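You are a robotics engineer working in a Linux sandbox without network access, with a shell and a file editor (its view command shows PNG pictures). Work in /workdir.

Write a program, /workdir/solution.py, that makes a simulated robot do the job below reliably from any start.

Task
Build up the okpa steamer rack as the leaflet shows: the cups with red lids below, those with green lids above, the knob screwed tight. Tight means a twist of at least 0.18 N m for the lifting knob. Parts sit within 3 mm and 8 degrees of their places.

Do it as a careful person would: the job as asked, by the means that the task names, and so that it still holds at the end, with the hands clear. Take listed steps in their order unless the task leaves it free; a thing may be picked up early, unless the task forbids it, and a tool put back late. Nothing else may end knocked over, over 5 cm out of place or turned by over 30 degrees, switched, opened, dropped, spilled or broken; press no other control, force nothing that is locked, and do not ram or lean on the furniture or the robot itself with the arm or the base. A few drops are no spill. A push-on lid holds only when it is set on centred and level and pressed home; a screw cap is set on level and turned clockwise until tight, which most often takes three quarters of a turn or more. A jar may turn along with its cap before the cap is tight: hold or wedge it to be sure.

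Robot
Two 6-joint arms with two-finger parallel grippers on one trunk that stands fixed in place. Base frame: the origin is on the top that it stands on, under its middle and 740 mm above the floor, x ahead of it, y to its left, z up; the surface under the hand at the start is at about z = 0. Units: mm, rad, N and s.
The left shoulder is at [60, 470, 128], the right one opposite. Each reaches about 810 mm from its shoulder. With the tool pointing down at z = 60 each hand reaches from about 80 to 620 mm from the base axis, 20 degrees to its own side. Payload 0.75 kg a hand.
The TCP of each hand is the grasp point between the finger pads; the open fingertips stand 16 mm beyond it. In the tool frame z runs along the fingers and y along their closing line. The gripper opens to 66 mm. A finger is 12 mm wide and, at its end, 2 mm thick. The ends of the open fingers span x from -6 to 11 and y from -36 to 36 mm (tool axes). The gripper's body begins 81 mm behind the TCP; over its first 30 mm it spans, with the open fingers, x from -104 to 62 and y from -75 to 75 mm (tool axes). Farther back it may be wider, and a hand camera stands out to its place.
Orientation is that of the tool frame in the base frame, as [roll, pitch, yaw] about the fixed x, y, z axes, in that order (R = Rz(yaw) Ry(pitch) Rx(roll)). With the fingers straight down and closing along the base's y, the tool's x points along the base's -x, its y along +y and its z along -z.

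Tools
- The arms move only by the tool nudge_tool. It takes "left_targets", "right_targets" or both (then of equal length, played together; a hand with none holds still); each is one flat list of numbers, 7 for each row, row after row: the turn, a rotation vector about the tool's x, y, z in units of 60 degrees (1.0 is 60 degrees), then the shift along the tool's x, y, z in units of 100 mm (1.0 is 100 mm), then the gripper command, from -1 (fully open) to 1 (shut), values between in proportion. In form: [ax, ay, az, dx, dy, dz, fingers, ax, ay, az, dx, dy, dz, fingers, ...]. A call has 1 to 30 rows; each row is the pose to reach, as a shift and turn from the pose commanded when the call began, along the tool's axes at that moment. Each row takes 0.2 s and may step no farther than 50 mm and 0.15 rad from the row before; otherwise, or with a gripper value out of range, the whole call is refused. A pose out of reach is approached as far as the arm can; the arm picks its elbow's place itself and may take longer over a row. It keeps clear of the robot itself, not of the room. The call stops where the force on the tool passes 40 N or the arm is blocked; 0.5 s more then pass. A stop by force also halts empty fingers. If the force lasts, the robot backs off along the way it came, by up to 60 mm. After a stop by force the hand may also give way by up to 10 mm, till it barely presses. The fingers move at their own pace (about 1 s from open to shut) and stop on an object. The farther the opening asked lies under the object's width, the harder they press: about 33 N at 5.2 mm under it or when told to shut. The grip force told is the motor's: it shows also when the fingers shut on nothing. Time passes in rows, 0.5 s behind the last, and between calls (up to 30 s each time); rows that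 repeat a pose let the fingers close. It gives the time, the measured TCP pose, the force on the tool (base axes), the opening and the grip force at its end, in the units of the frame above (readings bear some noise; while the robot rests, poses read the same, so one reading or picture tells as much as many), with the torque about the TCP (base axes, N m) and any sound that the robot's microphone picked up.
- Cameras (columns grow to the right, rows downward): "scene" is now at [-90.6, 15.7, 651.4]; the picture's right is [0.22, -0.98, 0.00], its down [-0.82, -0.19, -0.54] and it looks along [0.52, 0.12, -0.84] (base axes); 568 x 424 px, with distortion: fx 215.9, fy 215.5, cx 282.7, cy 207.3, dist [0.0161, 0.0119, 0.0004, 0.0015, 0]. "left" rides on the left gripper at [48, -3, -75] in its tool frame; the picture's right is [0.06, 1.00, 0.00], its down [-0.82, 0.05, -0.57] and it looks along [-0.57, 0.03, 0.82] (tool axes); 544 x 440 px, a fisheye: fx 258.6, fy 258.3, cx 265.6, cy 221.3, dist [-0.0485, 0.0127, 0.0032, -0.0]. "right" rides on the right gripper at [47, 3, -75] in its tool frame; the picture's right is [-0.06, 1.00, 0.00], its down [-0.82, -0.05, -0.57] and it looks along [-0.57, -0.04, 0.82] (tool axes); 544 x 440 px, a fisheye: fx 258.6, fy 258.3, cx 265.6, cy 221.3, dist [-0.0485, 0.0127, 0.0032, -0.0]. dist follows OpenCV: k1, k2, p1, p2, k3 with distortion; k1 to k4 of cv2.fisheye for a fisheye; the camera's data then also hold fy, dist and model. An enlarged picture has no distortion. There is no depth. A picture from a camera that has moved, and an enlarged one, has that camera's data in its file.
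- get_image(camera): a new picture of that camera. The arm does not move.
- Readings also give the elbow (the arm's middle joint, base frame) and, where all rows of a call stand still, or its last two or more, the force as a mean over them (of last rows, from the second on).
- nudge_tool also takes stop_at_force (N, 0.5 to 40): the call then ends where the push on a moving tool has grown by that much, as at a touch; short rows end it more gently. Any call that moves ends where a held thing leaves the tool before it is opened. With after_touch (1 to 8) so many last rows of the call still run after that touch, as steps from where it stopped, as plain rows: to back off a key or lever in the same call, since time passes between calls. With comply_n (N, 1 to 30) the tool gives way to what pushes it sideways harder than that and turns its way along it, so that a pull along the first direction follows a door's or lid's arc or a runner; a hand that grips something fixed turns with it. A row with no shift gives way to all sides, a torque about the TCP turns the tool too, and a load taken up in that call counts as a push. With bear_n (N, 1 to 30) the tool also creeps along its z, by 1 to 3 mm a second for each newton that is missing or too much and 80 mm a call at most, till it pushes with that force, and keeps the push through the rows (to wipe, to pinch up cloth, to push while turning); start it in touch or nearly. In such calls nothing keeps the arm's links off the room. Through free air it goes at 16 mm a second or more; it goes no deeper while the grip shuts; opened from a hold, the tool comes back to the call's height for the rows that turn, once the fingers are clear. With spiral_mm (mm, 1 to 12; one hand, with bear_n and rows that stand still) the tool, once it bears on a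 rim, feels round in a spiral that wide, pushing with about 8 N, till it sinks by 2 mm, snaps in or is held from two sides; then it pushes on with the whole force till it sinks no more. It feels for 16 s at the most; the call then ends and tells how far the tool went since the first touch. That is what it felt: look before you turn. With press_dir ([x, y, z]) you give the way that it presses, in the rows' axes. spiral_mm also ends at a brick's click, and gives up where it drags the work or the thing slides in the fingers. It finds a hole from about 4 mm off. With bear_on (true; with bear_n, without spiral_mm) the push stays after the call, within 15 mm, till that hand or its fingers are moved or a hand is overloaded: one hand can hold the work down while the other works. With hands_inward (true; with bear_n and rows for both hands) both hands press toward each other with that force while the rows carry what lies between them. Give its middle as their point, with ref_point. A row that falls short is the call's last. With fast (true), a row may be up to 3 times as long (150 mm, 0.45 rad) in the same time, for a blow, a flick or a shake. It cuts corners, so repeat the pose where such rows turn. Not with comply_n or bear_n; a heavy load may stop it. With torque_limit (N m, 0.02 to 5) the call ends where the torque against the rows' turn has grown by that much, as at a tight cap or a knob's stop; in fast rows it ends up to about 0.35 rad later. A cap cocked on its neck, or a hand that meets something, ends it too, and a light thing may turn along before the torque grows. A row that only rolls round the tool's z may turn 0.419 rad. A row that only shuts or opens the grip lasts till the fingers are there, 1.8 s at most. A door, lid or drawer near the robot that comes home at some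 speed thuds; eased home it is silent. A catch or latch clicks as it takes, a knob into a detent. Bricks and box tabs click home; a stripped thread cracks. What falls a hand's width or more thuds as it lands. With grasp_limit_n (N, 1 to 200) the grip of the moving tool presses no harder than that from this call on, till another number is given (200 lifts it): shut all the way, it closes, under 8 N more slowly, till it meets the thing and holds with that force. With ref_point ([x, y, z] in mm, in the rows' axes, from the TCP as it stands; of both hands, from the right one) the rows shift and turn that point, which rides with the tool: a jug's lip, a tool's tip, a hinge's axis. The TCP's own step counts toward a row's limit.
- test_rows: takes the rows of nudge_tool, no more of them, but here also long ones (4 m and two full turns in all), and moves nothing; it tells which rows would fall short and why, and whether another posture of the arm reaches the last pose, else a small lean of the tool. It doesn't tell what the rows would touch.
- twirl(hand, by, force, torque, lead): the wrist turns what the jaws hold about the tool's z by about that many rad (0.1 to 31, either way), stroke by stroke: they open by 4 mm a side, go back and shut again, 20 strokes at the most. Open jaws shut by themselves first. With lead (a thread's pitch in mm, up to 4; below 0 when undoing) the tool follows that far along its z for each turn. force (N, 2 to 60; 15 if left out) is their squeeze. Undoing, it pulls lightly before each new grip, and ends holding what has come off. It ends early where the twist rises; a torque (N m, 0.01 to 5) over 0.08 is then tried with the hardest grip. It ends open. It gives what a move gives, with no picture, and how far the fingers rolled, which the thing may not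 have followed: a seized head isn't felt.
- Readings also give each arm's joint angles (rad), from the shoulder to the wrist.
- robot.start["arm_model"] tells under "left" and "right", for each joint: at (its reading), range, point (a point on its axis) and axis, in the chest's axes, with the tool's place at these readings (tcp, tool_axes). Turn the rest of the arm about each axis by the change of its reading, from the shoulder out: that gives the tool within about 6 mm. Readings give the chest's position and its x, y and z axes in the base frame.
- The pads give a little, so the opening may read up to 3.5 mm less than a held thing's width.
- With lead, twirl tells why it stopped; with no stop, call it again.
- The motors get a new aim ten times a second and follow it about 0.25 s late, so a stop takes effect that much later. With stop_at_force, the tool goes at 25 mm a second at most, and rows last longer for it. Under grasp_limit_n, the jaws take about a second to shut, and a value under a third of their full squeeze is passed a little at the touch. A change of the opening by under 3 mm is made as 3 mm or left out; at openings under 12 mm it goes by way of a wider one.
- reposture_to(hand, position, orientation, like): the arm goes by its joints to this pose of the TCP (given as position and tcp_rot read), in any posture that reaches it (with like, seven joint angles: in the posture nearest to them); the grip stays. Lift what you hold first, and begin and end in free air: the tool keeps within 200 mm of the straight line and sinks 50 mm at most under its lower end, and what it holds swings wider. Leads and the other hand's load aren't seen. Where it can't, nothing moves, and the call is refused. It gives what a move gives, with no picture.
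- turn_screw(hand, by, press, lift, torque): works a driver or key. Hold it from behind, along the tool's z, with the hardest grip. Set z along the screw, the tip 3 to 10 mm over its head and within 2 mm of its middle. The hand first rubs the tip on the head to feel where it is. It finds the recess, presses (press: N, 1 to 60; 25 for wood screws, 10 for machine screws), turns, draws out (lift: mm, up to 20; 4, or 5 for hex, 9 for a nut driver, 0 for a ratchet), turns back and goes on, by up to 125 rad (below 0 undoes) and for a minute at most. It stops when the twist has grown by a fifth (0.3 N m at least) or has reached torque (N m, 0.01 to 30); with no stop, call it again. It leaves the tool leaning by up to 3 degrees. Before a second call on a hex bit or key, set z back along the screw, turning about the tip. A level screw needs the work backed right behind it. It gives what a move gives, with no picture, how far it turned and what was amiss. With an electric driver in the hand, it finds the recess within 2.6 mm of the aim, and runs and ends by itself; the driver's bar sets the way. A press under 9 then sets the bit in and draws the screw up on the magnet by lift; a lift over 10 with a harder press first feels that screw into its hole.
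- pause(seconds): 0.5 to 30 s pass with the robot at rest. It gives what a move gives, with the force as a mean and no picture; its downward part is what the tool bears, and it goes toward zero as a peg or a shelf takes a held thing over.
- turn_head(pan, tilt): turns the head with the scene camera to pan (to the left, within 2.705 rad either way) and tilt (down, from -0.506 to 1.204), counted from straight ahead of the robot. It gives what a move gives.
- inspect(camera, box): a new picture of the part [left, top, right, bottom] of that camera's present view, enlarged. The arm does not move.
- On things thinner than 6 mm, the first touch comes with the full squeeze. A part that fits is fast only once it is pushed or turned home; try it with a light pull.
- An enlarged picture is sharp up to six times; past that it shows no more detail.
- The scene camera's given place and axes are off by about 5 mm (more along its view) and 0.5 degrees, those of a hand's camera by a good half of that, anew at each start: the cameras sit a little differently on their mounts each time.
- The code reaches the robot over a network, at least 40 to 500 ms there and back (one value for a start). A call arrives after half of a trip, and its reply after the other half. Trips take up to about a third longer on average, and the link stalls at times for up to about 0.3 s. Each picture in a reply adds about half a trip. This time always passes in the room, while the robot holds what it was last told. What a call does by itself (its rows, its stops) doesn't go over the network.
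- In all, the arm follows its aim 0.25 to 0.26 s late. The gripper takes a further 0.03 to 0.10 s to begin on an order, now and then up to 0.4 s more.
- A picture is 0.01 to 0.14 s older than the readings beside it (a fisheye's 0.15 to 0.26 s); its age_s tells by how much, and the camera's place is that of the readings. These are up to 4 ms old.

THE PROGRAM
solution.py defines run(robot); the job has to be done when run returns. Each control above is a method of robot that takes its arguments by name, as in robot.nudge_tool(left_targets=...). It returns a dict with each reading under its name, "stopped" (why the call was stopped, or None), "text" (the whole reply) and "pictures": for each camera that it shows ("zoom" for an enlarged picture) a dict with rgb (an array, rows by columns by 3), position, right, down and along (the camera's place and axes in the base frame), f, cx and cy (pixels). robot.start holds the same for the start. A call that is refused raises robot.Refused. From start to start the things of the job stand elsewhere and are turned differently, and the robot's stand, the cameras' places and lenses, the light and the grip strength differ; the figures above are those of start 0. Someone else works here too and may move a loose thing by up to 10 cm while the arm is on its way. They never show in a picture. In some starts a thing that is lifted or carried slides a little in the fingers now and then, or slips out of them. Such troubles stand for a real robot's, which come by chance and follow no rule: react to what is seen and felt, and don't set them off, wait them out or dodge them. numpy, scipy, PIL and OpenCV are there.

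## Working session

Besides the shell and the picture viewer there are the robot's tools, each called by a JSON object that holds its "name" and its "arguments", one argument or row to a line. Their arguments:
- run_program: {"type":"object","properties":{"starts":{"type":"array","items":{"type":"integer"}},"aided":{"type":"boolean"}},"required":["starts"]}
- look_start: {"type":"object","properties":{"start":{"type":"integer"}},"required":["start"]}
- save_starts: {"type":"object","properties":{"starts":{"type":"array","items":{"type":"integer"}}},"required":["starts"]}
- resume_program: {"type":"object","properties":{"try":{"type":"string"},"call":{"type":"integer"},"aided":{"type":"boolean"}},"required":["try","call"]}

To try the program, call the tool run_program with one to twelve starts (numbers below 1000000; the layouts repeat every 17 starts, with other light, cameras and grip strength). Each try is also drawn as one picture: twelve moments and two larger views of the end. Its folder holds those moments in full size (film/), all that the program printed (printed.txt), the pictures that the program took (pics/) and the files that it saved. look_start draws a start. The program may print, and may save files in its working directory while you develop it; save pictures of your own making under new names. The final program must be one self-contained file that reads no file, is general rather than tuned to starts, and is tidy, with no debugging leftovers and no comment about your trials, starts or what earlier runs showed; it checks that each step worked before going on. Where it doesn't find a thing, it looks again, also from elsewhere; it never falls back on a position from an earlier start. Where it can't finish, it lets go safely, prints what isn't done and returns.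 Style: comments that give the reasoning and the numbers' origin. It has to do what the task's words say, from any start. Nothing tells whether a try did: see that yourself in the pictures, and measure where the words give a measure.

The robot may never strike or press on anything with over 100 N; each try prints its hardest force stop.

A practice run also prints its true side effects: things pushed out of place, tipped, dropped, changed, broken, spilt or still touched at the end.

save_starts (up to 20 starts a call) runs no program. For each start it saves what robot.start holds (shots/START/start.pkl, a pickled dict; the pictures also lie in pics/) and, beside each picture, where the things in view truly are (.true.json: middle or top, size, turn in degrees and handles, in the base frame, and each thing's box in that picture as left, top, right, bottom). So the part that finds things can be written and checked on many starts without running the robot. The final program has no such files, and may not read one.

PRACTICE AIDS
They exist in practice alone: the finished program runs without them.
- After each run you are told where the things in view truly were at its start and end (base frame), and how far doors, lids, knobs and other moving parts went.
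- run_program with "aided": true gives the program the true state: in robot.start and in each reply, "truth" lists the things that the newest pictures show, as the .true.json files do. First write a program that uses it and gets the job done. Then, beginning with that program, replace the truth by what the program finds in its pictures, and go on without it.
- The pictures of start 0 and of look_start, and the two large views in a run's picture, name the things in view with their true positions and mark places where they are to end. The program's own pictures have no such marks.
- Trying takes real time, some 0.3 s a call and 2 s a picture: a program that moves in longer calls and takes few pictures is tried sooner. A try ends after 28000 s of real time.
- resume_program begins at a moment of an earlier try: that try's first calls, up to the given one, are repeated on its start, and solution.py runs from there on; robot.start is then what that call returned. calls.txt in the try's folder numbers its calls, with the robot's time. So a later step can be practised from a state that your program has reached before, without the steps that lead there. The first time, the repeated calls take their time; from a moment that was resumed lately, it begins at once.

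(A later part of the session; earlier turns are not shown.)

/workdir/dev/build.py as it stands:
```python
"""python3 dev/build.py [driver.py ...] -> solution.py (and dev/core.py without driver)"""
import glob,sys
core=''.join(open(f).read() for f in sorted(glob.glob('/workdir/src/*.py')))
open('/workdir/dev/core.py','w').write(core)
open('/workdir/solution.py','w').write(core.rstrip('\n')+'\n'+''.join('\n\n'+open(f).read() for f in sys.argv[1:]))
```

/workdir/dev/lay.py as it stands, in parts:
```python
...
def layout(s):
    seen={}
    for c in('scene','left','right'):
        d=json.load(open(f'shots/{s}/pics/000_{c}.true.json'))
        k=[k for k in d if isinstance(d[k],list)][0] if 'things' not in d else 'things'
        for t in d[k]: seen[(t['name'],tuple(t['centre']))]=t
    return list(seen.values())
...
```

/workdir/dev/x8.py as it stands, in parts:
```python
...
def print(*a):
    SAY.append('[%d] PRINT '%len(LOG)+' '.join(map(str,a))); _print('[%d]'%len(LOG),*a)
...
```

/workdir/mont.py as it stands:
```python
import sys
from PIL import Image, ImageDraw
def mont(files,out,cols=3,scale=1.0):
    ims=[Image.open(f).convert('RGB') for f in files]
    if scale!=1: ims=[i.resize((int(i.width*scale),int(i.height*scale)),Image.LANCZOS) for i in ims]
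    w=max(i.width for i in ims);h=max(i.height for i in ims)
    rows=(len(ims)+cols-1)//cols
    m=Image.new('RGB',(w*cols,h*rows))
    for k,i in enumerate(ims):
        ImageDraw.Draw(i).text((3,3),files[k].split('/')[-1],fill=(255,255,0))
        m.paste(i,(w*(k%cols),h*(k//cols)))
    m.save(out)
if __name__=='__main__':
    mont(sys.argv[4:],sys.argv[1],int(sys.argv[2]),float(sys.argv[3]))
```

```bash
cd /workdir && ls runs/029_start110/pics | awk -F_ '$1>=355 && $1<=432' | grep png | tr '\n' ' '; P=runs/029_start110/pics; python3 mont.py /tmp/m.png 4 0.7 $P/360_*.png $P/364_*.png $P/368_*.png $P/371_*.png $P/372_*.png $P/391_*.png $P/392_*.png $P/403_*.png $P/404_*.png $P/415_*.png $P/416_*.png $P/427_*.png; sed -n 360,384p runs/029_start110/calls.txt; cat dev/replay.py dev/rec.py dev/dbg.py dev/x8.py
```

```text
355_zoom.png 357_left.png 358_zoom.png 363_left.png 364_zoom.png 365_zoom.png 367_left.png 368_zoom.png 371_left.png 372_zoom.png 375_left.png 376_zoom.png 386_left.png 387_zoom.png 390_zoom.png 392_right.png 393_zoom.png 395_right.png 396_zoom.png 400_right.png 401_zoom.png 402_zoom.png 404_right.png 405_zoom.png 408_right.png 410_zoom.png 412_right.png 413_zoom.png 424_zoom.png 425_zoom.png 426_zoom.png 427_zoom.png 428_zoom.png 429_zoom.png 431_zoom.png 432_zoom.png 360 489.4 s get_image
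361 489.7 s inspect
362 490.2 s inspect
363 495.2 s nudge_tool
364 495.5 s get_image
365 495.8 s inspect
366 498.6 s nudge_tool
367 500.3 s nudge_tool
368 500.5 s get_image
369 500.9 s inspect
370 503.0 s nudge_tool
371 503.2 s get_image
372 503.6 s inspect
373 506.1 s nudge_tool
374 508.1 s nudge_tool
375 510.0 s nudge_tool
376 511.8 s nudge_tool
377 513.5 s nudge_tool
378 515.2 s pause
379 516.2 s reposture_to
380 518.1 s nudge_tool
381 523.3 s nudge_tool
382 525.0 s pause
383 525.2 s inspect
384 525.6 s inspect
"""offline replay of a run: from replay import *; job,rec=replay('runs/008_start46', cp=None)"""
import sys,glob,json,os,pickle
sys.path.insert(0,'/workdir/dev')
exec(open('/workdir/dev/core.py').read()); exec(open('/workdir/dev/dbg.py').read()); exec(open('/workdir/dev/rec.py').read())
class End(Exception): pass
class Fake:
    class Refused(Exception): pass
    def __init__(s,run,at=0):
        s.run=run; s.log=pickle.load(open(run+'/log.pkl','rb')); s.i=at
        s.files=sorted(glob.glob(run+'/pics/*.png'),key=lambda f:(int(os.path.basename(f).split('_')[0]),f)); s.byc={}
        k=len(s.files)-sum(len(r['pictures']) for n,kw,r in s.log)
        for i,(n,kw,r) in enumerate(s.log):
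            for c in r['pictures']: s.byc[i,c]=s.files[k]; k+=1
        s.start=s.first()
    def rgb(s,f): return cv2.imread(f)[...,::-1].copy()
    def first(s):
        st=pickle.load(open(s.run+'/start.pkl','rb'))
        for c,p in st['pictures'].items():
            f=glob.glob(s.run+'/pics/000_%s.png'%c)
            if f: p['rgb']=s.rgb(f[0])
        return st
    def __getattr__(s,name):
        def call(**kw):
            if s.i>=len(s.log) or s.log[s.i][0]!=name: raise End('log has %s at %d, asked %s'%(s.log[s.i][0] if s.i<len(s.log) else None,s.i,name))
            r=dict(s.log[s.i][2]); r['pictures']={c:dict(p,rgb=s.rgb(s.byc[s.i,c])) for c,p in r['pictures'].items()}; s.i+=1
            return r
        return call
def replay(run,cp=None):
    run=os.path.abspath(run); os.makedirs('/tmp/rp',exist_ok=True); os.chdir('/tmp/rp')
    fake=Fake(run,cp or 0); rec=Recorder(fake); LOG[:]=fake.log[:fake.i]
    return (restore(glob.glob(run+'/cp_%03d*.pkl'%cp)[0],rec) if cp else Job(rec)),fake
# ---- development only: recorder, checkpoints, overlays
import pickle, time, os, io
LOG=[]
SAY=[]
def say(*a):
    SAY.append('[%d] '%len(LOG)+' '.join(map(str,a)))
    if 'End' in globals(): print(SAY[-1])
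def finish():
    pickle.dump(LOG,open('log.pkl','wb')); open('say.txt','w').write('\n'.join(SAY)+'\n')
class Recorder:
    def __init__(s,robot): s.r=robot; s.start=robot.start; s.Refused=robot.Refused; s.truth=robot.start.get('truth'); pickle.dump(dict(robot.start,pictures={k:{a:b for a,b in p.items() if a!='rgb'} for k,p in robot.start['pictures'].items()}),open('start.pkl','wb'))
    def __getattr__(s,name):
        f=getattr(s.r,name)
        def call(**kw):
            r=f(**kw); small=dict(r); small['pictures']={k:{a:b for a,b in p.items() if a!='rgb'} for k,p in r.get('pictures',{}).items()}
            LOG.append((name,kw,small))
            if r.get('truth'): s.truth=r['truth']
            if r.get('sound'): say('SOUND',r['sound'])
            if r.get('stopped') and 'torque grew' not in r['stopped']: say('STOP',name,r['stopped'])
            return r
        return call
_blocks=FINGER+[b for _,b in BODY]
class _P(pickle.Pickler):
    def persistent_id(s,o):
        if isinstance(o,Recorder): return 'robot'
        if isinstance(o,Shape):
            for k,v in SHAPES.items():
                if v is o: return k
        if isinstance(o,type) and o.__name__ in('Job','Room','Arm','Thing','View','Block'): return 'class '+o.__name__
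class _U(pickle.Unpickler):
    def persistent_load(s,i): return s.robot if i=='robot' else globals().get('_'+i[6:],globals()[i[6:]]) if i.startswith('class ') else SHAPES[i]
def checkpoint(job,tag=''):
    with open('cp_%03d%s.pkl'%(len(LOG),tag),'wb') as f: _P(f).dump(job)
def restore(path,robot):
    u=_U(open(path,'rb')); u.robot=robot; return u.load()
_fit=fit; LAST={}
def fit(views,things,freedoms,others=(),span=8):
    LAST.update(views=views,things=things,others=others); return _fit(views,things,freedoms,others,span)
_look=Room.look
def look(self,arm,part=None,*a,**k):
    r0=self.rack[0].pose; p0=part.pose if part else None; g0=arm.grip
    d=_look(self,arm,part,*a,**k)
    ims=[overlay(v,self.rack*k.get('rack',0)+([part] if part else []),LAST['others'],1) for v in LAST['views']]
    H=max(i.shape[0] for i in ims); savepic('look_%03d.jpg'%len(LOG),np.hstack([np.pad(i,((0,H-i.shape[0]),(0,0),(0,0))) for i in ims]))
    if VERBOSE:
        g=gap(arm.tool(),inv(d)@arm.tool()); o='look %s drift %s %s'%(arm.name[0],g[:3].round(1),(g[3:]/DEG).round(1))
        if k.get('rack'): g=gap(r0,self.rack[0].pose); o+=' | stand %.2f by %s %s'%(sum(t.support*t.shown for t in self.rack)/sum(t.shown for t in self.rack),g[:3].round(1),(g[3:]/DEG).round(1))
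        if k.get('rack') and len(self.rack)>1: o+=' hd %.1f askew %.1f'%(np.degrees(wrap(heading(self.rack[0].pose),np.pi/2)),np.degrees(wrap(heading(inv(self.rack[0].pose)@self.top_plate().pose),np.pi/2)))+' true '+' '.join('%d'%((x['yaw']+45)%90-45) for x in self.robot.truth or [] if 'stand' in x['name'] or 'tier' in x['name'] and x['centre'][2] in(60,130))
        if part and part is arm.load: g=gap(np.eye(4),inv(arm.grip)@g0); o+=' | load %.2f by %s %s'%(arm.load.support,g[:3].round(1),(g[3:]/DEG).round(1))
        elif part: g=gap(p0,part.pose); o+=' | %s %.2f by %s %s'%(part.kind,part.support,g[:3].round(1),(g[3:]/DEG).round(1))
        elif self.rack[-1].kind=='knob': o+=' | knob %.2f %s'%(self.rack[-1].support,P(inv(self.rack[0].pose)@self.rack[-1].pose))
        say(o)
    return d
Room.look=look
_follow=Arm.follow
def follow(self,path,*a,**k):
    _follow(self,path,*a,**k)
    if VERBOSE>1:
        g=gap(self.tool(path[-1]),self.tool()); say('move',self.name[0],len(path),'z %.1f'%self.tool()[2,3],'miss',g[:3].round(1),(g[3:]/DEG).round(1),'F',self.reply[self.name+'_ft_force'],'w',self.width,self.reply[self.name+'_grip_force'])
Arm.follow=follow
VERBOSE=1
def sounds():
    for i,(n,k,r) in enumerate(LOG):
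        if r.get('sound') or r.get('sounds'): print('sound',i+1,r.get('sound') or r.get('sounds'))
_dip=Arm.dip
def dip(self,d):
    r=_dip(self,d)
    if VERBOSE and self.load: say('dip %.0f -> %.1f'%(d,r),P(inv(JOB[0].room.rack[0].pose)@self.load.pose),self.reply[self.name+'_ft_force'])
    return r
Arm.dip=dip
JOB=[]
_accept=Room.accept
def accept(self,thing):
    if thing.kind==self.next_kind():
        off=min((inv(g)@thing.pose for g in self.places()),key=lambda m:norm(m[:3,3]))
        if norm(off[:3,3])<60: say('ACCEPT?',thing.kind,'%.2f'%thing.support,P(off))
    return _accept(self,thing)
Room.accept=accept
_trim=Arm.trim
def trim(self,goal,within):
    n=len(LOG); f=lambda:(lambda g:'%s %s'%(g[:2].round(1),(g[3:]/DEG).round(1)))(gap(self.tool(self.dipped(self.q,(self.tool()-goal)[2,3])),goal))
    a=f(); r=_trim(self,goal,within)
    if VERBOSE and len(LOG)>n: say('trim',len(LOG)-n,a,'->',f())
    return r
Arm.trim=trim
_roll=Arm.roll
def roll(self,angle,*a,**k):
    q=self.q; r=_roll(self,angle,*a,**k)
    if k: say('roll %.1f went %.2f'%(angle,self.q[5]-q[5]),k,r,P(self.tool()),self.width,self.reply[self.name+'_ft_force'],[(x['centre'],x['yaw']) for x in self.reply.get('truth') or [] if 'knob' in x['name'] or 'stand' in x['name']])
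    return r
Arm.roll=roll
def overlay(view,things,others=(),sc=2,crop=True):
    im=cv2.resize(np.clip(view.rgb,0,255).astype(np.uint8),None,fx=sc,fy=sc,interpolation=cv2.INTER_CUBIC)
    im=(255*(im/255.)**.8).astype(np.uint8)
    for t in things:
        P,uv,n,c,ro,sh=view.outline(t,(*things,*others))
        if not len(uv): continue
        o,w=view.crossings(uv,n,c,3); ok=((abs(o)<1.3)&(w>.2)).any(1)
        for u,k in zip(uv,ok):
            cv2.circle(im,tuple(int(a) for a in ((u+.5)*sc-.5)*16),18,(0,255,255) if k else (255,0,255),-1,cv2.LINE_AA,4)
    return im
def savepic(name,im): cv2.imwrite(name,im[...,::-1],[cv2.IMWRITE_JPEG_QUALITY,90] if name.endswith('jpg') else [])
def P(m): return '[%s | tilt %.2f,%.2f hd %.1f]'%(np.round(m[:3,3],1),np.degrees(m[0,2]),np.degrees(m[1,2]),np.degrees(heading(m)))
np.set_printoptions(precision=2,suppress=True,linewidth=200)
# full run with logging
_add=Job.add_part
def add_part(self):
    checkpoint(self); _add(self)
Job.add_part=add_part
_tighten=Job.tighten
def tighten(self):
    checkpoint(self); _tighten(self)
Job.tighten=tighten
_take=Job.take
def take(self,mv):
    say('TAKE',mv.thing.kind,mv.arm.name,'cost %.1f'%mv.cost,'at',P(mv.start),'lean %.0f'%np.degrees(np.arctan2(np.cross(mv.grip[:3,2],mv.grip[:3,1])[2],-mv.grip[2,2])),'t %.0f'%mv.arm.reply['time_s'],'real %.0f cpu %.0f'%(time.time()-T0,time.process_time()))
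    _take(self,mv); say('width',mv.arm.width)
Job.take=take
_over=Job.look_over
def look_over(self):
    checkpoint(self,'o'); _over(self); r=self.room
    say('SEEN missing',r.missing(),'sightings',[len(a.sightings) for a in r.arms],' '.join('%s(%d,%d,%d%s)'%(t.kind[0],*t.middle,'' if tilt(t.pose)<.1 else ' t%d'%np.degrees(tilt(t.pose))) for t in r.things if t not in r.rack[1:]))
    savepic('plan_%03d.jpg'%len(LOG),overlay(r.plan,r.things,(),1))
Job.look_over=look_over
_print=print
def print(*a):
    SAY.append('[%d] PRINT '%len(LOG)+' '.join(map(str,a))); _print('[%d]'%len(LOG),*a)
T0=time.time()
_run=run; _Job=Job
def truth(rec,*keys): return [(x['name'][:9],x['centre'],x['yaw'],x['tilt']) for x in rec.truth or [] if any(k in x['name'] for k in keys)]
def twirl_log(rec):
    for i,(n,k,r) in enumerate(LOG):
        if n=='twirl': print(i+1,k,[l for l in r['text'].split('\n') if not l.startswith(('left_','right_','chest','head'))],r['stopped'],[(x['name'][:9],x['centre'],x['yaw']) for x in r.get('truth') or [] if 'knob' in x['name'] or 'stand' in x['name']])
def run(robot):
    global Job
    rec=Recorder(robot)
    job=restore(RESUME,rec) if 'RESUME' in globals() else _Job(rec); JOB.append(job)
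    try:
        Job=lambda robot: job
        _cls=_Job
        _run(rec)
    finally:
        twirl_log(rec); print('real %.0f cpu %.0f'%(time.time()-T0,time.process_time())); finish()Traceback (most recent call last):
  File "/workdir/mont.py", line 14, in <module>
    mont(sys.argv[4:],sys.argv[1],int(sys.argv[2]),float(sys.argv[3]))
    ~~~~^^^^^^^^^^^^^^^^^^^^^^^^^^^^^^^^^^^^^^^^^^^^^^^^^^^^^^^^^^^^^^
  File "/workdir/mont.py", line 4, in mont
    ims=[Image.open(f).convert('RGB') for f in files]
         ~~~~~~~~~~^^^
    fp = builtins.open(filename, "rb")
FileNotFoundError: [Errno 2] No such file or directory: 'runs/029_start110/pics/360_*.png'
```

View /tmp/m.png

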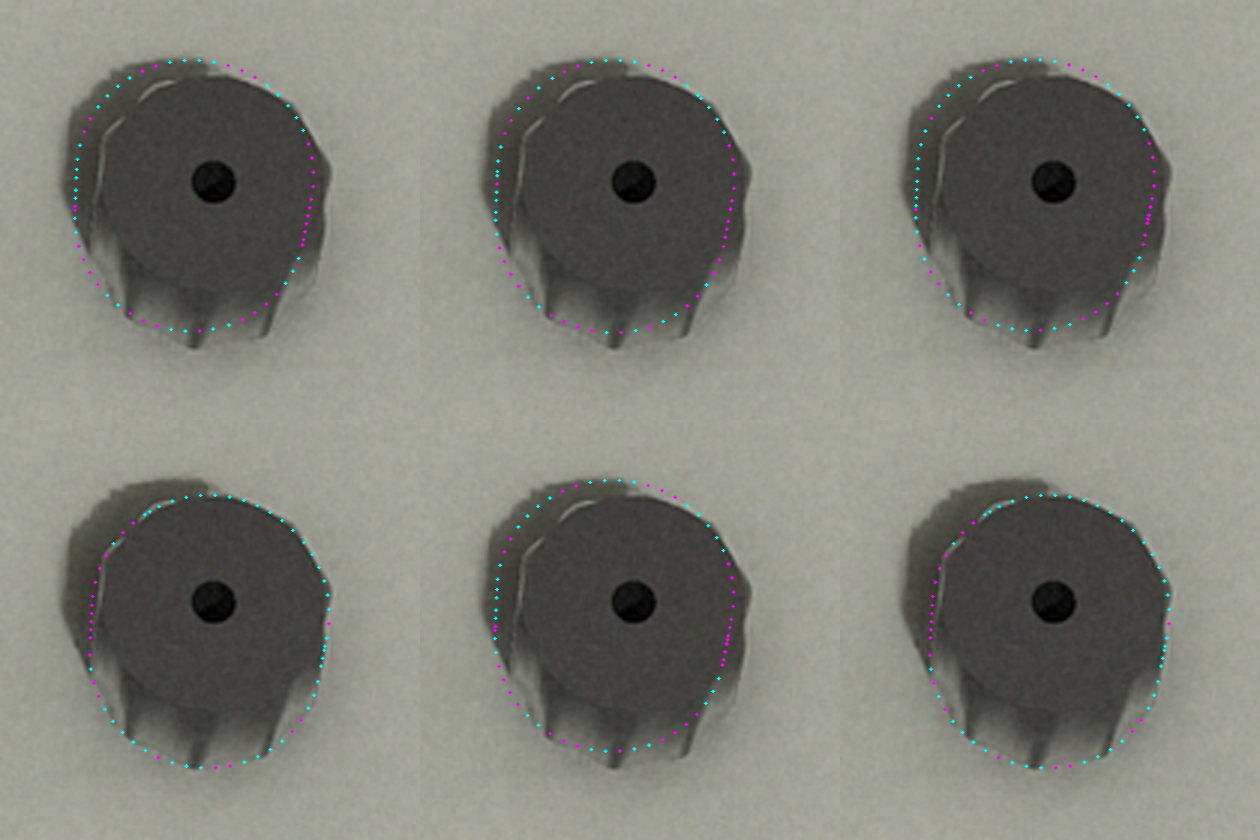

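```bash
cd /workdir && P=runs/029_start110/pics; ls $P | awk -F_ '$1>=424 && $1<=490' | grep png | tr '\n' ' '; python3 mont.py /tmp/m.png 4 0.62 $P/400_*.png $P/401_*.png $P/404_*.png $P/405_*.png $P/408_*.png $P/410_*.png $P/412_*.png $P/413_*.png $P/433_*.png $P/434_*.png; cat $P/412_right.json
```

```text
424_zoom.png 425_zoom.png 426_zoom.png 427_zoom.png 428_zoom.png 429_zoom.png 431_zoom.png 432_zoom.png 433_zoom.png 434_zoom.png 437_zoom.png 438_zoom.png 439_zoom.png 440_zoom.png 441_zoom.png 442_zoom.png 443_zoom.png 444_zoom.png 445_zoom.png 446_zoom.png 449_zoom.png 450_zoom.png 451_zoom.png 452_zoom.png 453_zoom.png 454_zoom.png 455_zoom.png 456_zoom.png 457_zoom.png 458_zoom.png 462_zoom.png 463_zoom.png 464_zoom.png 465_zoom.png 466_zoom.png 467_zoom.png 468_zoom.png 469_zoom.png 470_zoom.png 471_zoom.png 473_left.png 474_zoom.png 476_left.png 477_zoom.png 480_left.png 482_zoom.png 484_left.png 485_zoom.png 487_left.png 488_zoom.png 490_left.png {"position": [270.5, 65.5, 196.6], "right": [-0.7147, 0.6979, 0.0461], "down": [0.1422, 0.0805, 0.9865], "along": [0.6848, 0.7117, -0.1567], "f": 258.6, "cx": 265.6, "cy": 221.3, "fy": 258.3, "dist": [-0.0485, 0.0127, 0.0032, -0.0], "model": "fisheye", "age_s": 0.218}
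```

View /tmp/m.png

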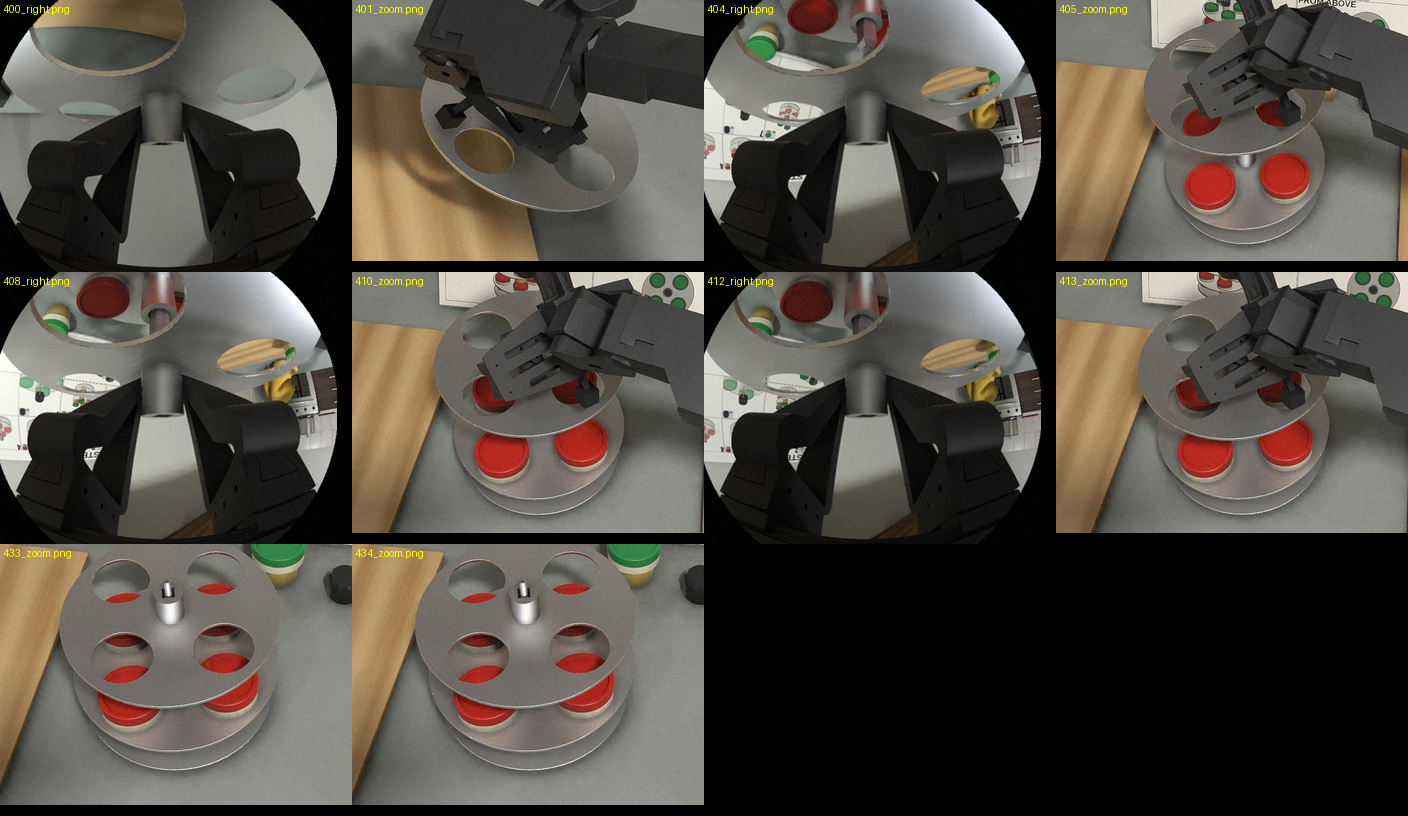

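```bash
cd /workdir && ls shots | tr '\n' ' '; echo; grep -n "FIXTURES" -A12 src/b_shapes.py | head -60; cat dev/x13.py; cat dev/lay.py | head -40; cat > solution.py <<'E'
def run(robot):
    print(robot.start['text'])
    print(robot.pause(seconds=1)['text'])
E
```

```text
0 1 10 11 12 13 14 15 16 2 3 4 5 6 7 8 9 
202:FIXTURES = [column(0, 0, 0, 30, 50), column(0, 0, 0, 700, 30),      # the robot's trunk
203-            *(column(60, y, 0, height, radius)                      # the arms' feet, as wide as test_rows has them
204-              for y in (470, -470) for height, radius in ((87, 114), (170, 58))),
205-            column(9540, 0, 0, 270, 9000, 80),                      # the table's far side, where the leaflet leans back
206-            column(300, -9590, 0, 2000, 9000)]                      # the wall on the right
207-
208-
# stages fallen parts by the built rack, forgets them, and lets the program recover
def stage(job,thing,target):
    room=job.room
    for _ in range(4):
        mv=plan_moves(room,thing,thing.pose,[target])
        mv=mv[0] if mv else plan_aside(room,thing,[target],np.inf,0)
        if mv is None: print('cannot stage'); return
        job.take(mv); job.put_down(mv.arm,mv.goals); say('NOW',thing.kind,P(thing.pose),thing.support,[x for x in truth(job.robot,thing.kind[:4] if 'thing' in dir() else mv.thing.kind[:4]) if x[1][2]<40])
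        if mv.goals[0] is target: break
    room.things.remove(thing)
def recover(job):
    room=job.room; job.look_over()
    for _ in range(4):
        if not room.loose_parts(room.next_kind()): room.settle_for(room.next_kind())
        mv=plan_next(room,0)
        if len(mv.goals)==len(room.places()) and norm(mv.goals[0]-room.places()[0])<1: return
        job.take(mv); job.put_down(mv.arm,mv.goals); say('BACK',mv.thing.kind,P(mv.thing.pose),mv.thing.support,[x for x in truth(job.robot,thing.kind[:4] if 'thing' in dir() else mv.thing.kind[:4]) if x[1][2]<40])
_work=_Job.work
def work(job):
    room=job.room; kind=room.next_kind()
    for xy,way in CASES:
        try:
            thing=room.loose_parts(kind)[0]
            stage(job,thing,pose((*xy,0))@resting(thing.shape,way[0]*DEG,way[1]*DEG)); recover(job); print('case done',xy,way)
        except Trouble as e:
            print('T',e)
            try: job.look_over()
            except Trouble as e: print('T',e)
    _work(job)
_Job.work=work
import json,glob
def layout(s):
    seen={}
    for c in('scene','left','right'):
        d=json.load(open(f'shots/{s}/pics/000_{c}.true.json'))
        k=[k for k in d if isinstance(d[k],list)][0] if 'things' not in d else 'things'
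        for t in d[k]: seen[(t['name'],tuple(t['centre']))]=t
    return list(seen.values())
if __name__=='__main__':
    for s in range(17):
        L=layout(s); o=[]
        for n,a in (('stand','S'),('tier','T'),('red','r'),('green','g'),('sleeve','v'),('knob','k'),('left cup board','B')):
            for t in L:
                if n in t['name']:
                    o.append('%s(%d,%d%s%s)'%(a,t['centre'][0],t['centre'][1],',y%d'%t['yaw'] if a in 'ST' or t['tilt']>10 else '',',t%d'%t['tilt'] if t['tilt'] else ''))
        print(s,' '.join(o))
```

{"name": "resume_program", "arguments": {
  "try": "029_start110",
  "call": 377
}}

```text
start 110: the program ran to its end; ended at 515 s after 1 calls; force stops 0; side effects: none; picture: runs/030_start110/film.png
truly, at the start (base frame, mm): steamer stand middle [333.0, 128.0, 80.0], turned 104.0 degrees; steamer tier middle [499.0, 429.0, 24.0], turned 7.0 degrees; red okpa cup middle [241.0, 535.0, 35.0], turned -50.0 degrees; red okpa cup middle [238.0, -215.0, 35.0], turned 130.0 degrees; red okpa cup middle [91.0, 258.0, 26.0], turned 162.0 degrees; red okpa cup middle [479.0, -117.0, 35.0], turned 55.0 degrees; steamer tier middle [412.0, -316.0, 24.0], turned -4.0 degrees; green okpa cup middle [238.0, -303.0, 35.0], turned 90.0 degrees; green okpa cup middle [225.0, 431.0, 35.0], turned 162.0 degrees; green okpa cup middle [163.0, -71.0, 25.0], turned 95.0 degrees; green okpa cup middle [495.0, 54.0, 26.0], turned -85.0 degrees; spacer sleeve middle [484.0, 188.0, 20.0], turned -42.0 degrees; lifting knob middle [477.0, -20.0, 14.0], turned 160.0 degrees; right cup board middle [360.0, -200.0, 5.0], turned -90.0 degrees; steamer leaflet middle [640.0, 100.0, 133.0], turned -90.0 degrees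; left cup board middle [336.0, 405.0, 5.0], turned -91.0 degrees
truly, at the end (base frame, mm): steamer stand middle [335.0, 131.0, 80.0], turned 104.0 degrees; steamer tier middle [335.0, 131.0, 60.0], turned -75.0 degrees; red okpa cup middle [364.0, 183.0, 44.0], turned -121.0 degrees; red okpa cup middle [386.0, 102.0, 44.0], turned 53.0 degrees; red okpa cup middle [282.0, 160.0, 44.0], turned 165.0 degrees; red okpa cup middle [306.0, 80.0, 44.0], turned 95.0 degrees; steamer tier middle [335.0, 131.0, 130.0], turned 104.0 degrees; green okpa cup middle [238.0, -303.0, 35.0], turned 90.0 degrees; green okpa cup middle [225.0, 431.0, 35.0], turned 162.0 degrees; green okpa cup middle [163.0, -71.0, 25.0], turned 95.0 degrees; green okpa cup middle [495.0, 54.0, 26.0], turned -85.0 degrees; spacer sleeve middle [335.0, 131.0, 95.0], turned -60.0 degrees; lifting knob middle [477.0, -20.0, 14.0], turned 160.0 degrees; left cup board middle [336.0, 405.0, 5.0], turned -91.0 degrees; steamer leaflet middle [640.0, 100.0, 133.0], turned -90.0 degrees; yellow t-shirt middle [300.0, 694.0, 35.0], its own corners (two of the hem, then the upper outer ends) [[295.0, 613.0, 2.0], [277.0, 689.0, 1.0], [398.0, 711.0, 1.0], [227.0, 633.0, 3.0]], the middle of its top edge [352.0, 786.0, 2.0], 17% lying open
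time_s: 513.5
left_position: [317.9, 468.6, 253.4]
left_tcp_rot: [3.12, -0.014, -3.098]
left_ft_force: [1.4, 0.5, 0.0]
left_mean force: [1.77, -0.2, -0.2]
left_ft_torque: [0.02, -0.03, 0.05]
left_grip_width: 45.8
left_grip_force: 0.0
left_joint angles: [0.021, -0.321, 0.0, 1.82, -0.019, 1.66, 0.061]
left_elbow: [21.8, 470.9, 431.1]
right_position: [334.8, 131.1, 153.7]
right_tcp_rot: [-3.138, 0.838, -2.304]
right_ft_force: [0.6, 0.6, 0.0]
right_mean force: [0.6, 1.21, 0.57]
right_ft_torque: [0.0, 0.06, -0.04]
right_grip_width: 46.2
right_grip_force: 0.1
right_joint angles: [1.229, 0.634, 0.0, 1.096, -0.476, 0.672, 0.651]
right_elbow: [135.8, -258.1, 335.1]
right hand out of reach, approached as far as the arm can: row 1 (row 1: the arm can't take that pose from this posture; short by 0.0 mm and 0.052 rad)
right joints allow a turn about the tool's z of: [2.269, -3.665]
chest position: [-0.1, -0.1, 128.0]
chest axes: [[1.0, 0.0, 0.0], [0.0, 1.0, 0.0], [0.0, 0.0, 1.0]]
head pan, tilt: [0.106, 0.887]
time_s: 515.2
left_position: [317.8, 468.6, 253.4]
left_tcp_rot: [3.12, -0.014, -3.098]
left_ft_force: [1.4, -0.3, 0.2]
left_mean force: [1.52, 0.15, 0.19]
left_ft_torque: [0.03, -0.03, 0.01]
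left_grip_width: 45.8
left_grip_force: 0.1
left_joint angles: [0.021, -0.321, 0.0, 1.82, -0.019, 1.66, 0.061]
left_elbow: [21.8, 470.9, 431.1]
right_position: [334.7, 131.1, 153.6]
right_tcp_rot: [-3.138, 0.838, -2.304]
right_ft_force: [0.8, 0.8, -0.3]
right_mean force: [0.76, 0.93, 0.3]
right_ft_torque: [0.02, 0.04, -0.02]
right_grip_width: 46.2
right_grip_force: 0.2
right_joint angles: [1.229, 0.634, 0.0, 1.096, -0.476, 0.672, 0.651]
right_elbow: [135.8, -258.1, 335.1]
chest position: [-0.1, -0.1, 128.0]
chest axes: [[1.0, 0.0, 0.0], [0.0, 1.0, 0.0], [0.0, 0.0, 1.0]]
head pan, tilt: [0.106, 0.887]
```

```bash
cd /workdir && cp /tmp/sol_029.py solution.py && sed -n 1,208p src/b_shapes.py
```

```text
# ------------------------------------------------------------------ shapes

# What lies on the inner side of an edge. The last three tell an outline from the
# shadows and parallel edges near it; the others mirror too much to be relied on.
METAL, YELLOW, WHITE, DARK, RED, GREEN = range(6)


def ring(radius, z, x=0.0, y=0.0):
    """Points and tangents of a level circle."""
    count = int(12 * np.sqrt(radius))
    a = (np.arange(count) + .5) * 2 * np.pi / count
    out = np.c_[np.cos(a), np.sin(a), 0 * a]
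    return radius * out + (x, y, z), np.cross(Z, out)


def line(a, b):
    """Points and tangents of a straight edge."""
    a, b = np.array(a, float), np.array(b, float)
    count = int(2.6 * np.sqrt(norm(b - a)))
    share = (np.arange(count)[:, None] + .5) / count
    return a + share * (b - a), np.tile(unit(b - a), (count, 1))


class Shape:
    """A turned part, as the cameras see it and as it stands in the way.

    profiles: runs of (radius, z, colour of the face that follows), drawn upward.
    marks: further edges. solids: further cones (z0, r0, z1, r1, holes).
    plate: radius, thickness and holes (x, y, radius) of a disc at its foot.
    rough: how far the true outline may stray from this one; ribs: how much farther at its widest.
    """

    def __init__(self, profiles, marks=(), solids=(), plate=None, rough=.1, ribs=0.0):
        self.marks, self.rough, self.ribs = [(p, t, 0 * p) for p, t in marks], rough, ribs
        self.faces = [(a, b) for run in profiles for a, b in zip(run, run[1:]) if b[1] > a[1]]
        self.cones = [(a[1], a[0], b[1], b[0], ()) for a, b in self.faces] + list(solids)
        if plate:
            radius, top, holes = plate
            self.cones.append((0, radius, top, radius, holes))
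            for outward, (x, y, r) in [(1, (0, 0, radius))] + [(-1, hole) for hole in holes]:
                points, tangents = ring(r, top, x, y)
                self.marks.append((points, tangents, outward * np.cross(tangents, Z)))
        self.height = max(c[2] for c in self.cones)
        self.radius = max(max(c[1], c[3]) for c in self.cones)
        rims = []
        for run in profiles:
            for before, (r, z, colour), after in zip(run, run[1:], run[2:]):
                points, tangents = ring(r, z)
                out = np.cross(tangents, Z)
                back, on = (unit((v[0] - r) * out + (v[1] - z) * Z) for v in (before, after))
                rims.append((points, tangents, back, on, np.tile([before[2], colour], (len(out), 1))))
        self.rims = [np.concatenate(column) for column in zip(*rims)]
        self.skin = np.vstack([ring(r, z)[0][::3] for z0, r0, z1, r1, _ in self.cones
                               for r, z in ((r0, z0), (r1, z1))])

    def edges(self, eye):
        """Points, tangents, inward directions, colours and roughness of the edges that show from eye."""
        points, tangents, back, on, colours = self.rims
        sight = unit(eye - points)
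        facing = np.c_[(np.cross(back, tangents) * sight).sum(1), (np.cross(tangents, on) * sight).sum(1)] > 0
        # A top that is seen at under 30 degrees mirrors the room, whatever its colour.
        colours = np.where(((on[:, 2] == 0) & facing[:, 1] & (abs(sight[:, 2]) < .5))[:, None], METAL, colours)
        # A crease within one colour is too faint to use, except on metal.
        shows = facing.any(1) & ~(facing.all(1) & (colours[:, 0] == colours[:, 1]) & (colours[:, 0] != METAL))
        seen = np.where(facing, colours, -1)
        inward = np.where(seen[:, :1] >= seen[:, 1:], back, on)
        found = [(points[shows], tangents[shows], inward[shows], seen.max(1)[shows])]
        for (r0, z0, colour), (r1, z1, _) in self.faces:
            grazing = (r0 + (r1 - r0) * (eye[2] - z0) / (z1 - z0)) / (norm(eye[:2]) + 1e-9)
            if z1 - z0 > 3 and abs(grazing) < 1:
                for side in (-1, 1):
                    a = np.arctan2(eye[1], eye[0]) + side * np.arccos(grazing)
                    out = np.array([np.cos(a), np.sin(a), 0])
                    p, t = line(r0 * out + z0 * Z, r1 * out + z1 * Z)
                    found.append((p, t, 0 * p - out, np.full(len(p), colour)))
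        found = [(*edge, self.rough + self.ribs * (norm(edge[0][:, :2], axis=1) > self.radius - .1)) for edge in found]
        # Where a plate's wall shows, its bevel and its lower edge crowd round the upper one.
        found += [(p, t, t, np.full(len(p), METAL), self.rough + .7 * ramp((wall * unit(eye - p)).sum(1), 0, .2))
                  for p, t, wall in self.marks]
        return [np.concatenate(column) for column in zip(*found)]

    def hides(self, points, eye):
        """Which points the part hides from eye. It is shrunk by 0.3 mm, so as to keep its own outline."""
        ray = unit(eye - points)
        rise = np.where(abs(ray[:, 2]) < 1e-6, 1e-6, ray[:, 2])
        hidden = np.zeros(len(points), bool)
        for z0, r0, z1, r1, holes in self.cones:
            ends = np.sort((np.array([[z0 + .1], [z1 - .1]]) - points[:, 2]) / rise, axis=0)
            ends = np.clip(ends, .3, norm(eye - points, axis=1))
            slope = (r1 - r0) / (z1 - z0)
            wide, widens = r0 - .3 + slope * (points[:, 2] - z0), slope * rise
            a = (ray[:, :2] ** 2).sum(1) - widens ** 2
            b = (points[:, :2] * ray[:, :2]).sum(1) - wide * widens
            for t in (*ends, np.clip(-b / np.maximum(a, 1e-9), *ends)):
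                at = points[:, :2] + t[:, None] * ray[:, :2]
                inside = (ends[1] > ends[0]) & (norm(at, axis=1) < wide + t * widens)
                for x, y, r in holes:
                    inside &= norm(at - (x, y), axis=1) > r + .3
                hidden |= inside
        return hidden

    def distance(self, points):
        """How far points lie outside the part, holes counted as filled."""
        r, z = np.hypot(points[..., 0], points[..., 1]), points[..., 2]
        least = np.inf
        for z0, r0, z1, r1, _ in self.cones:
            side, end = r - np.interp(z, (z0, z1), (r0, r1)), np.maximum(z0 - z, z - z1)
            outside = np.hypot(np.maximum(side, 0), np.maximum(end, 0))
            least = np.minimum(least, outside + np.minimum(np.maximum(side, end), 0))
        return least


class Block:
    """A convex piece of the robot, given by its two ends (z, x from, x to, y from, y to)."""

    def __init__(self, *ends, spacing=8):
        ends = np.array(ends, float)
        size = np.ptp(ends[:, 1:3]), np.ptp(ends[:, 3:]), np.ptp(ends[:, 0])
        grid = np.array(list(itertools.product(*(np.linspace(0, 1, int(s / spacing) + 2) for s in size))))
        u, v, w = grid[(grid % 1 == 0).any(1)].T
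        z, x0, x1, y0, y1 = (ends[0] + np.outer(w, ends[1] - ends[0])).T
        self.skin = np.c_[x0 + u * (x1 - x0), y0 + v * (y1 - y0), z]
        self.planes = np.unique(ConvexHull(self.skin).equations.round(5), axis=0)

    def hides(self, points, eye):
        """As Shape.hides, but grown by 1.5 mm, so that the piece's own outline isn't taken for a part's."""
        normals, offsets = self.planes[:, :3], self.planes[:, 3] - 1.5
        at_eye = normals @ eye + offsets
        if at_eye.max() < 10:       # the camera's own housing
            return np.zeros(len(points), bool)
        at_point = points @ normals.T + offsets
        crossing = at_point / (at_point - at_eye + 1e-9)
        enters = np.where(at_eye < at_point, crossing, 0).max(1)
        leaves = np.where(at_eye >= at_point, crossing, 1).min(1)
        return np.maximum(enters, 0) < np.minimum(leaves, 1)


class Thing:
    """A shape at a pose."""

    def __init__(self, shape, at, kind=None):
        self.shape, self.pose, self.kind = shape, at, kind
        self.shown = 0.0        # in the last fit: the share of its outline that was in view
        self.support = 0.0      # and the share of that which lay on edges
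        self.origin = at        # where it was last taken from
        self.carrier = None     # once it is in the rack: what holds it, a tier or the stand
        self.seat = None        # and its pose in the frame of that

    @property
    def middle(self):
        return self.pose[:3, 3] + self.pose[:3, 2] * self.shape.height / 2

    @property
    def skin(self):
        return place(self.pose, self.shape.skin)

    def distance(self, points):
        return self.shape.distance(place(inv(self.pose), points))


# The parts' sizes, as fitted to their outlines in enlarged pictures.
PLATE, HUB, SLEEVE, COLLAR, STUD_TOP = 2.6, 30.0, 40.0, 44.4, 158.7
ROD_TOP = COLLAR + HUB + SLEEVE + HUB       # where the knob ends up
THREAD_TOP = 150.4                          # down to here the knob slides over the stud
SQUARE_TOP = 138.0                          # above this the rod tapers
CUP_SHOULDER = 29.5                         # a cup hangs in its hole by this step
BOARD = 9.0                                 # the wooden boards that parts may stand on
HOLES = [(58.8 * np.cos(a), 58.8 * np.sin(a), 25.1) for a in np.array([45, 135, 225, 315]) * DEG]
SQUARE = np.array([(1, 1), (-1, 1), (-1, -1), (1, -1)])


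def cup_shape(lid):
    return Shape([[(0, .5, YELLOW), (20.1, .5, YELLOW), (24.9, CUP_SHOULDER, WHITE), (27.5, CUP_SHOULDER, WHITE),
                   (27.75, 40.8, lid), (28.05, 50.5, lid), (27.05, 51.5, lid), (0, 51.5, lid)]], rough=.2)


SHAPES = {
    'stand': Shape([[(11.85, 4.8, METAL), (11.85, COLLAR, METAL), (0, COLLAR, METAL)],
                    [(2.85, ROD_TOP, METAL), (2.85, STUD_TOP - 1, METAL), (2, STUD_TOP, METAL)]],
                   marks=[line((*5 * c, COLLAR), (*5 * c, SQUARE_TOP)) for c in SQUARE],
                   solids=[(COLLAR, 5.2, 141, 5.2, ())], plate=(89.68, 4.8, ())),
    'tier': Shape([[(11.9, PLATE, METAL), (11.9, HUB, METAL), (0, HUB, METAL)]],
                  marks=[line((*4.9 * SQUARE[i - 1], HUB), (*4.9 * SQUARE[i], HUB)) for i in range(4)],
                  plate=(93.8, PLATE, HOLES)),
    'red cup': cup_shape(RED),
    'green cup': cup_shape(GREEN),
    'sleeve': Shape([[(0, 0, METAL), (13, 0, METAL), (13, SLEEVE, METAL), (0, SLEEVE, METAL)]],
                    marks=[ring(7, 0), ring(7, SLEEVE)]),
    'knob': Shape([[(r, z, DARK) for r, z in ((0, 0), (16.5, 0), (17.5, 3.5), (17.5, 24.3), (15, 28), (0, 28))]],
                  rough=.15, ribs=.5),      # ten ribs stand out to a radius of 18
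}
BORE = Shape([[(0, 0, DARK), (3, 0, DARK), (3, .2, DARK), (0, .2, DARK)]])      # the black hole in the knob's underside


def column(x, y, z, height, radius, narrowing=0):
    profile = [(0, 0, METAL), (radius, 0, METAL), (radius - narrowing, height, METAL), (0, height, METAL)]
    return Thing(Shape([profile]), pose((x, y, z)))


# What the arms keep clear of besides the parts, with margins round what the pictures show of it.
# Wide columns stand for flat faces.
FIXTURES = [column(0, 0, 0, 30, 50), column(0, 0, 0, 700, 30),      # the robot's trunk
            *(column(60, y, 0, height, radius)                      # the arms' feet, as wide as test_rows has them
              for y in (470, -470) for height, radius in ((87, 114), (170, 58))),
            column(9540, 0, 0, 270, 9000, 80),                      # the table's far side, where the leaflet leans back
            column(300, -9590, 0, 2000, 9000)]                      # the wall on the right
```

{"name": "save_starts", "arguments": {
  "starts": [110,111,115,30,47,64,81,98]
}}

```text
shots/110: start.pkl, pics/000_scene.true.json, pics/000_right.true.json, pics/000_left.true.json
shots/111: start.pkl, pics/000_scene.true.json, pics/000_right.true.json, pics/000_left.true.json
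shots/115: start.pkl, pics/000_scene.true.json, pics/000_right.true.json, pics/000_left.true.json
shots/30: start.pkl, pics/000_scene.true.json, pics/000_right.true.json, pics/000_left.true.json
shots/47: start.pkl, pics/000_scene.true.json, pics/000_right.true.json, pics/000_left.true.json
shots/64: start.pkl, pics/000_scene.true.json, pics/000_right.true.json, pics/000_left.true.json
shots/81: start.pkl, pics/000_scene.true.json, pics/000_right.true.json, pics/000_left.true.json
shots/98: start.pkl, pics/000_scene.true.json, pics/000_right.true.json, pics/000_left.true.json
```

```bash
cd /workdir && python3 - <<'E'
import sys; sys.path.insert(0,'dev')
from lay import layout
for s in (13,30,47,64,81,98,115):
    L=layout(s); o=[]
    for n,a in (('stand','S'),('tier','T'),('red','r'),('green','g'),('sleeve','v'),('knob','k'),('shirt','Sh')):
        for t in L:
            if n in t['name']:
                o.append('%s(%d,%d%s%s)'%(a,t['centre'][0],t['centre'][1],',y%d'%t['yaw'] if a in 'ST' or t['tilt']>10 else '',',t%d'%t['tilt'] if t['tilt'] else ''))
    print(s,' '.join(o))
print([t for t in layout(115) if 'red' in t['name']])
E
ls runs/029_start115/pics | tr '\n' ' ' | cut -c1-600; grep -l "plan_next\|plan_moves" dev/*.py; cat dev/t43.py | head -40
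```

```text
13 S(328,171,y166) T(418,490,y-90) T(443,-248,y-59) r(152,603,y16,t75) r(238,-165) r(275,341) r(334,45,y-165,t75) g(151,-267,y-146,t75) g(144,312) g(154,-16,y-117,t75) g(380,328) v(490,205) k(464,-53)
30 S(328,171,y166) T(418,490,y-90) T(443,-248,y-59) r(152,603,y16,t75) r(238,-165) r(275,341) r(334,45,y-165,t75) g(151,-267,y-146,t75) g(144,312) g(154,-16,y-117,t75) g(380,328) v(490,205) k(464,-53)
47 S(328,171,y166) T(418,490,y-90) T(443,-248,y-59) r(152,603,y16,t75) r(238,-165) r(275,341) r(334,45,y-165,t75) g(151,-266,y-146,t75) g(144,312) g(154,-16,y-117,t75) g(380,328) v(490,205) k(464,-53)
64 S(328,171,y166) T(418,490,y-90) T(443,-248,y-59) r(152,603,y16,t75) r(238,-165) r(275,341) r(334,45,y-165,t75) g(151,-266,y-146,t75) g(144,312) g(154,-16,y-117,t75) g(380,328) v(490,205) k(464,-53)
81 S(328,171,y166) T(418,490,y-90) T(443,-248,y-59) r(152,603,y16,t75) r(238,-165) r(275,341) r(334,45,y-165,t75) g(151,-267,y-146,t75) g(144,312) g(154,-16,y-117,t75) g(380,328) v(490,205) k(464,-53)
98 S(328,171,y166) T(418,490,y-90) T(443,-248,y-59) r(152,603,y16,t75) r(238,-165) r(275,341) r(334,45,y-165,t75) g(151,-266,y-146,t75) g(144,312) g(154,-16,y-117,t75) g(380,328) v(490,205) k(464,-53)
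115 S(328,171,y166) T(418,490,y-90) T(443,-248,y-59) r(152,603,y16,t75) r(238,-165) r(275,341) r(334,45,y-165,t75) g(151,-266,y-146,t75) g(144,312) g(154,-16,y-117,t75) g(380,328) v(490,205) k(464,-53)
[{'name': 'red okpa cup', 'centre': [152.0, 603.0, 25.0], 'size': [57.0, 57.0, 52.0], 'yaw': 16.0, 'tilt': 75, 'foot_top_z': [-13.0, 63.0]}, {'name': 'red okpa cup', 'centre': [238.0, -165.0, 35.0], 'size': [57.0, 57.0, 52.0], 'yaw': 130.0, 'tilt': 0, 'foot_top_z': [9.0, 61.0], 'box': [237, 14, 300, 66]}, {'name': 'red okpa cup', 'centre': [275.0, 341.0, 35.0], 'size': [57.0, 57.0, 52.0], 'yaw': -50.0, 'tilt': 0, 'foot_top_z': [9.0, 61.0], 'box': [529, 120, 543, 151]}, {'name': 'red okpa cup', 'centre': [334.0, 45.0, 25.0], 'size': [57.0, 57.0, 52.0], 'yaw': -165.0, 'tilt': 75, 'foot_top_z': [-18.0, 69.0], 'box': [403, 109, 456, 162]}]
000_left.json 000_left.png 000_right.json 000_right.png 000_scene.json 000_scene.png 009_zoom.json 009_zoom.png 010_zoom.json 010_zoom.png 011_zoom.json 011_zoom.png 012_zoom.json 012_zoom.png 013_zoom.json 013_zoom.png 014_zoom.json 014_zoom.png 015_zoom.json 015_zoom.png 016_zoom.json 016_zoom.png 017_zoom.json 017_zoom.png 018_zoom.json 018_zoom.png 019_zoom.json 019_zoom.png 020_zoom.json 020_zoom.png 022_zoom.json 022_zoom.png 023_zoom.json 023_zoom.png 024_zoom.json 024_zoom.png 025_zoom.json 025_zoom.png 026_zoom.json 026_zoom.png 027_zoom.json 027_zoom.png 028_zoom.json 028_zoom.png 03
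dev/core.py
dev/core_old.py
dev/t13.py
dev/t30.py
dev/t39.py
dev/x12.py
dev/x13.py
from t39 import *
job,fake=replay('/workdir/runs/026_start104',489); room=job.room
thing=room.loose_parts('green cup')[0]; print([(t.kind,t.middle.round()) for t in room.loose_parts()])
grips,hc=grips_for('green cup'); leans=[l for s in CUP_HOLD.seats for l in s[2]]
for xy in ((440,20),(470,140),(440,100),(500,-20),(170,110),(160,60)):
    for way in [(180,0)]+[(75,a) for a in range(0,360,45)]:
        c=costs_at(room,thing,pose((*xy,0))@resting(thing.shape,way[0]*DEG,way[1]*DEG)).reshape(2,-1)
        old,new=c[:,:-8].min(),c[:,-8:].min()
        if new<old: print(xy,way,'old %.0f new %.0f lean'%(old,new),leans[-8:][c[:,-8:].min(0).argmin()])
```

```bash
cd /workdir && python3 dev/build.py dev/dbg.py dev/rec.py dev/x8.py && cat dev/x8.py | head -5; cat dev/t39.py
```

```text
# full run with logging
_add=Job.add_part
def add_part(self):
    checkpoint(self); _add(self)
Job.add_part=add_part
"""chain of moves for a dropped knob: run stand knob lean direction"""
from replay import *
import time
def setup(run,to,kind='knob'):
    cps=sorted(int(os.path.basename(f)[3:6]) for f in glob.glob('/workdir/'+run+'/cp_???.pkl'))
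    job,fake=replay('/workdir/'+run,cps[-2]); room=job.room
    if to is not None:
        sh=pose((*(np.array(to)-room.rack[0].pose[:2,3]),0))
        for t in room.rack: t.pose=sh@t.pose
    room.things=list(room.rack)
    thing=Thing(SHAPES[kind],np.eye(4),kind); room.things.append(thing)
    Arm.may_reach=lambda self,tool: norm((self.foot-tool)[:2,3])>150
    return room,thing
def lean_of(mv): return np.degrees(np.arctan2(np.cross(mv.grip[:3,2],mv.grip[:3,1])[2],-mv.grip[2,2]))
def chain_of(room,thing,at):
    thing.pose=at; out=[]
    for i in range(5):
        t=time.time()
        try: mv=plan_next(room,0)
        except Trouble as e: out.append('FAIL %.0fs'%(time.time()-t)); break
        g=mv.goals[0]; done=on_rod(room,g)
        out.append('%s %.0f c%.0f %.0fs -> %s'%(mv.arm.name[0],lean_of(mv),mv.cost,time.time()-t,'RACK' if done else '(%d,%d t%d)'%(*g[:2,3],np.degrees(tilt(g)))))
        if done: break
        thing.pose=g
    return ' | '.join(out)
if __name__=='__main__':
    room,thing=setup('runs/023_start85' if len(sys.argv)<2 else sys.argv[1],(293,75))
    print(np.array(room.free_spots()).round())
    at=pose((451,4,0))@resting(thing.shape,np.pi,0)
    grips,hc=grips_for('knob')
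    for arm in room.arms:
        c=hand_costs(room,arm,thing,framings(thing,at)[0],grips)[0]; print(arm.name,c.min(1).round())
    print(chain_of(room,thing,at))
```

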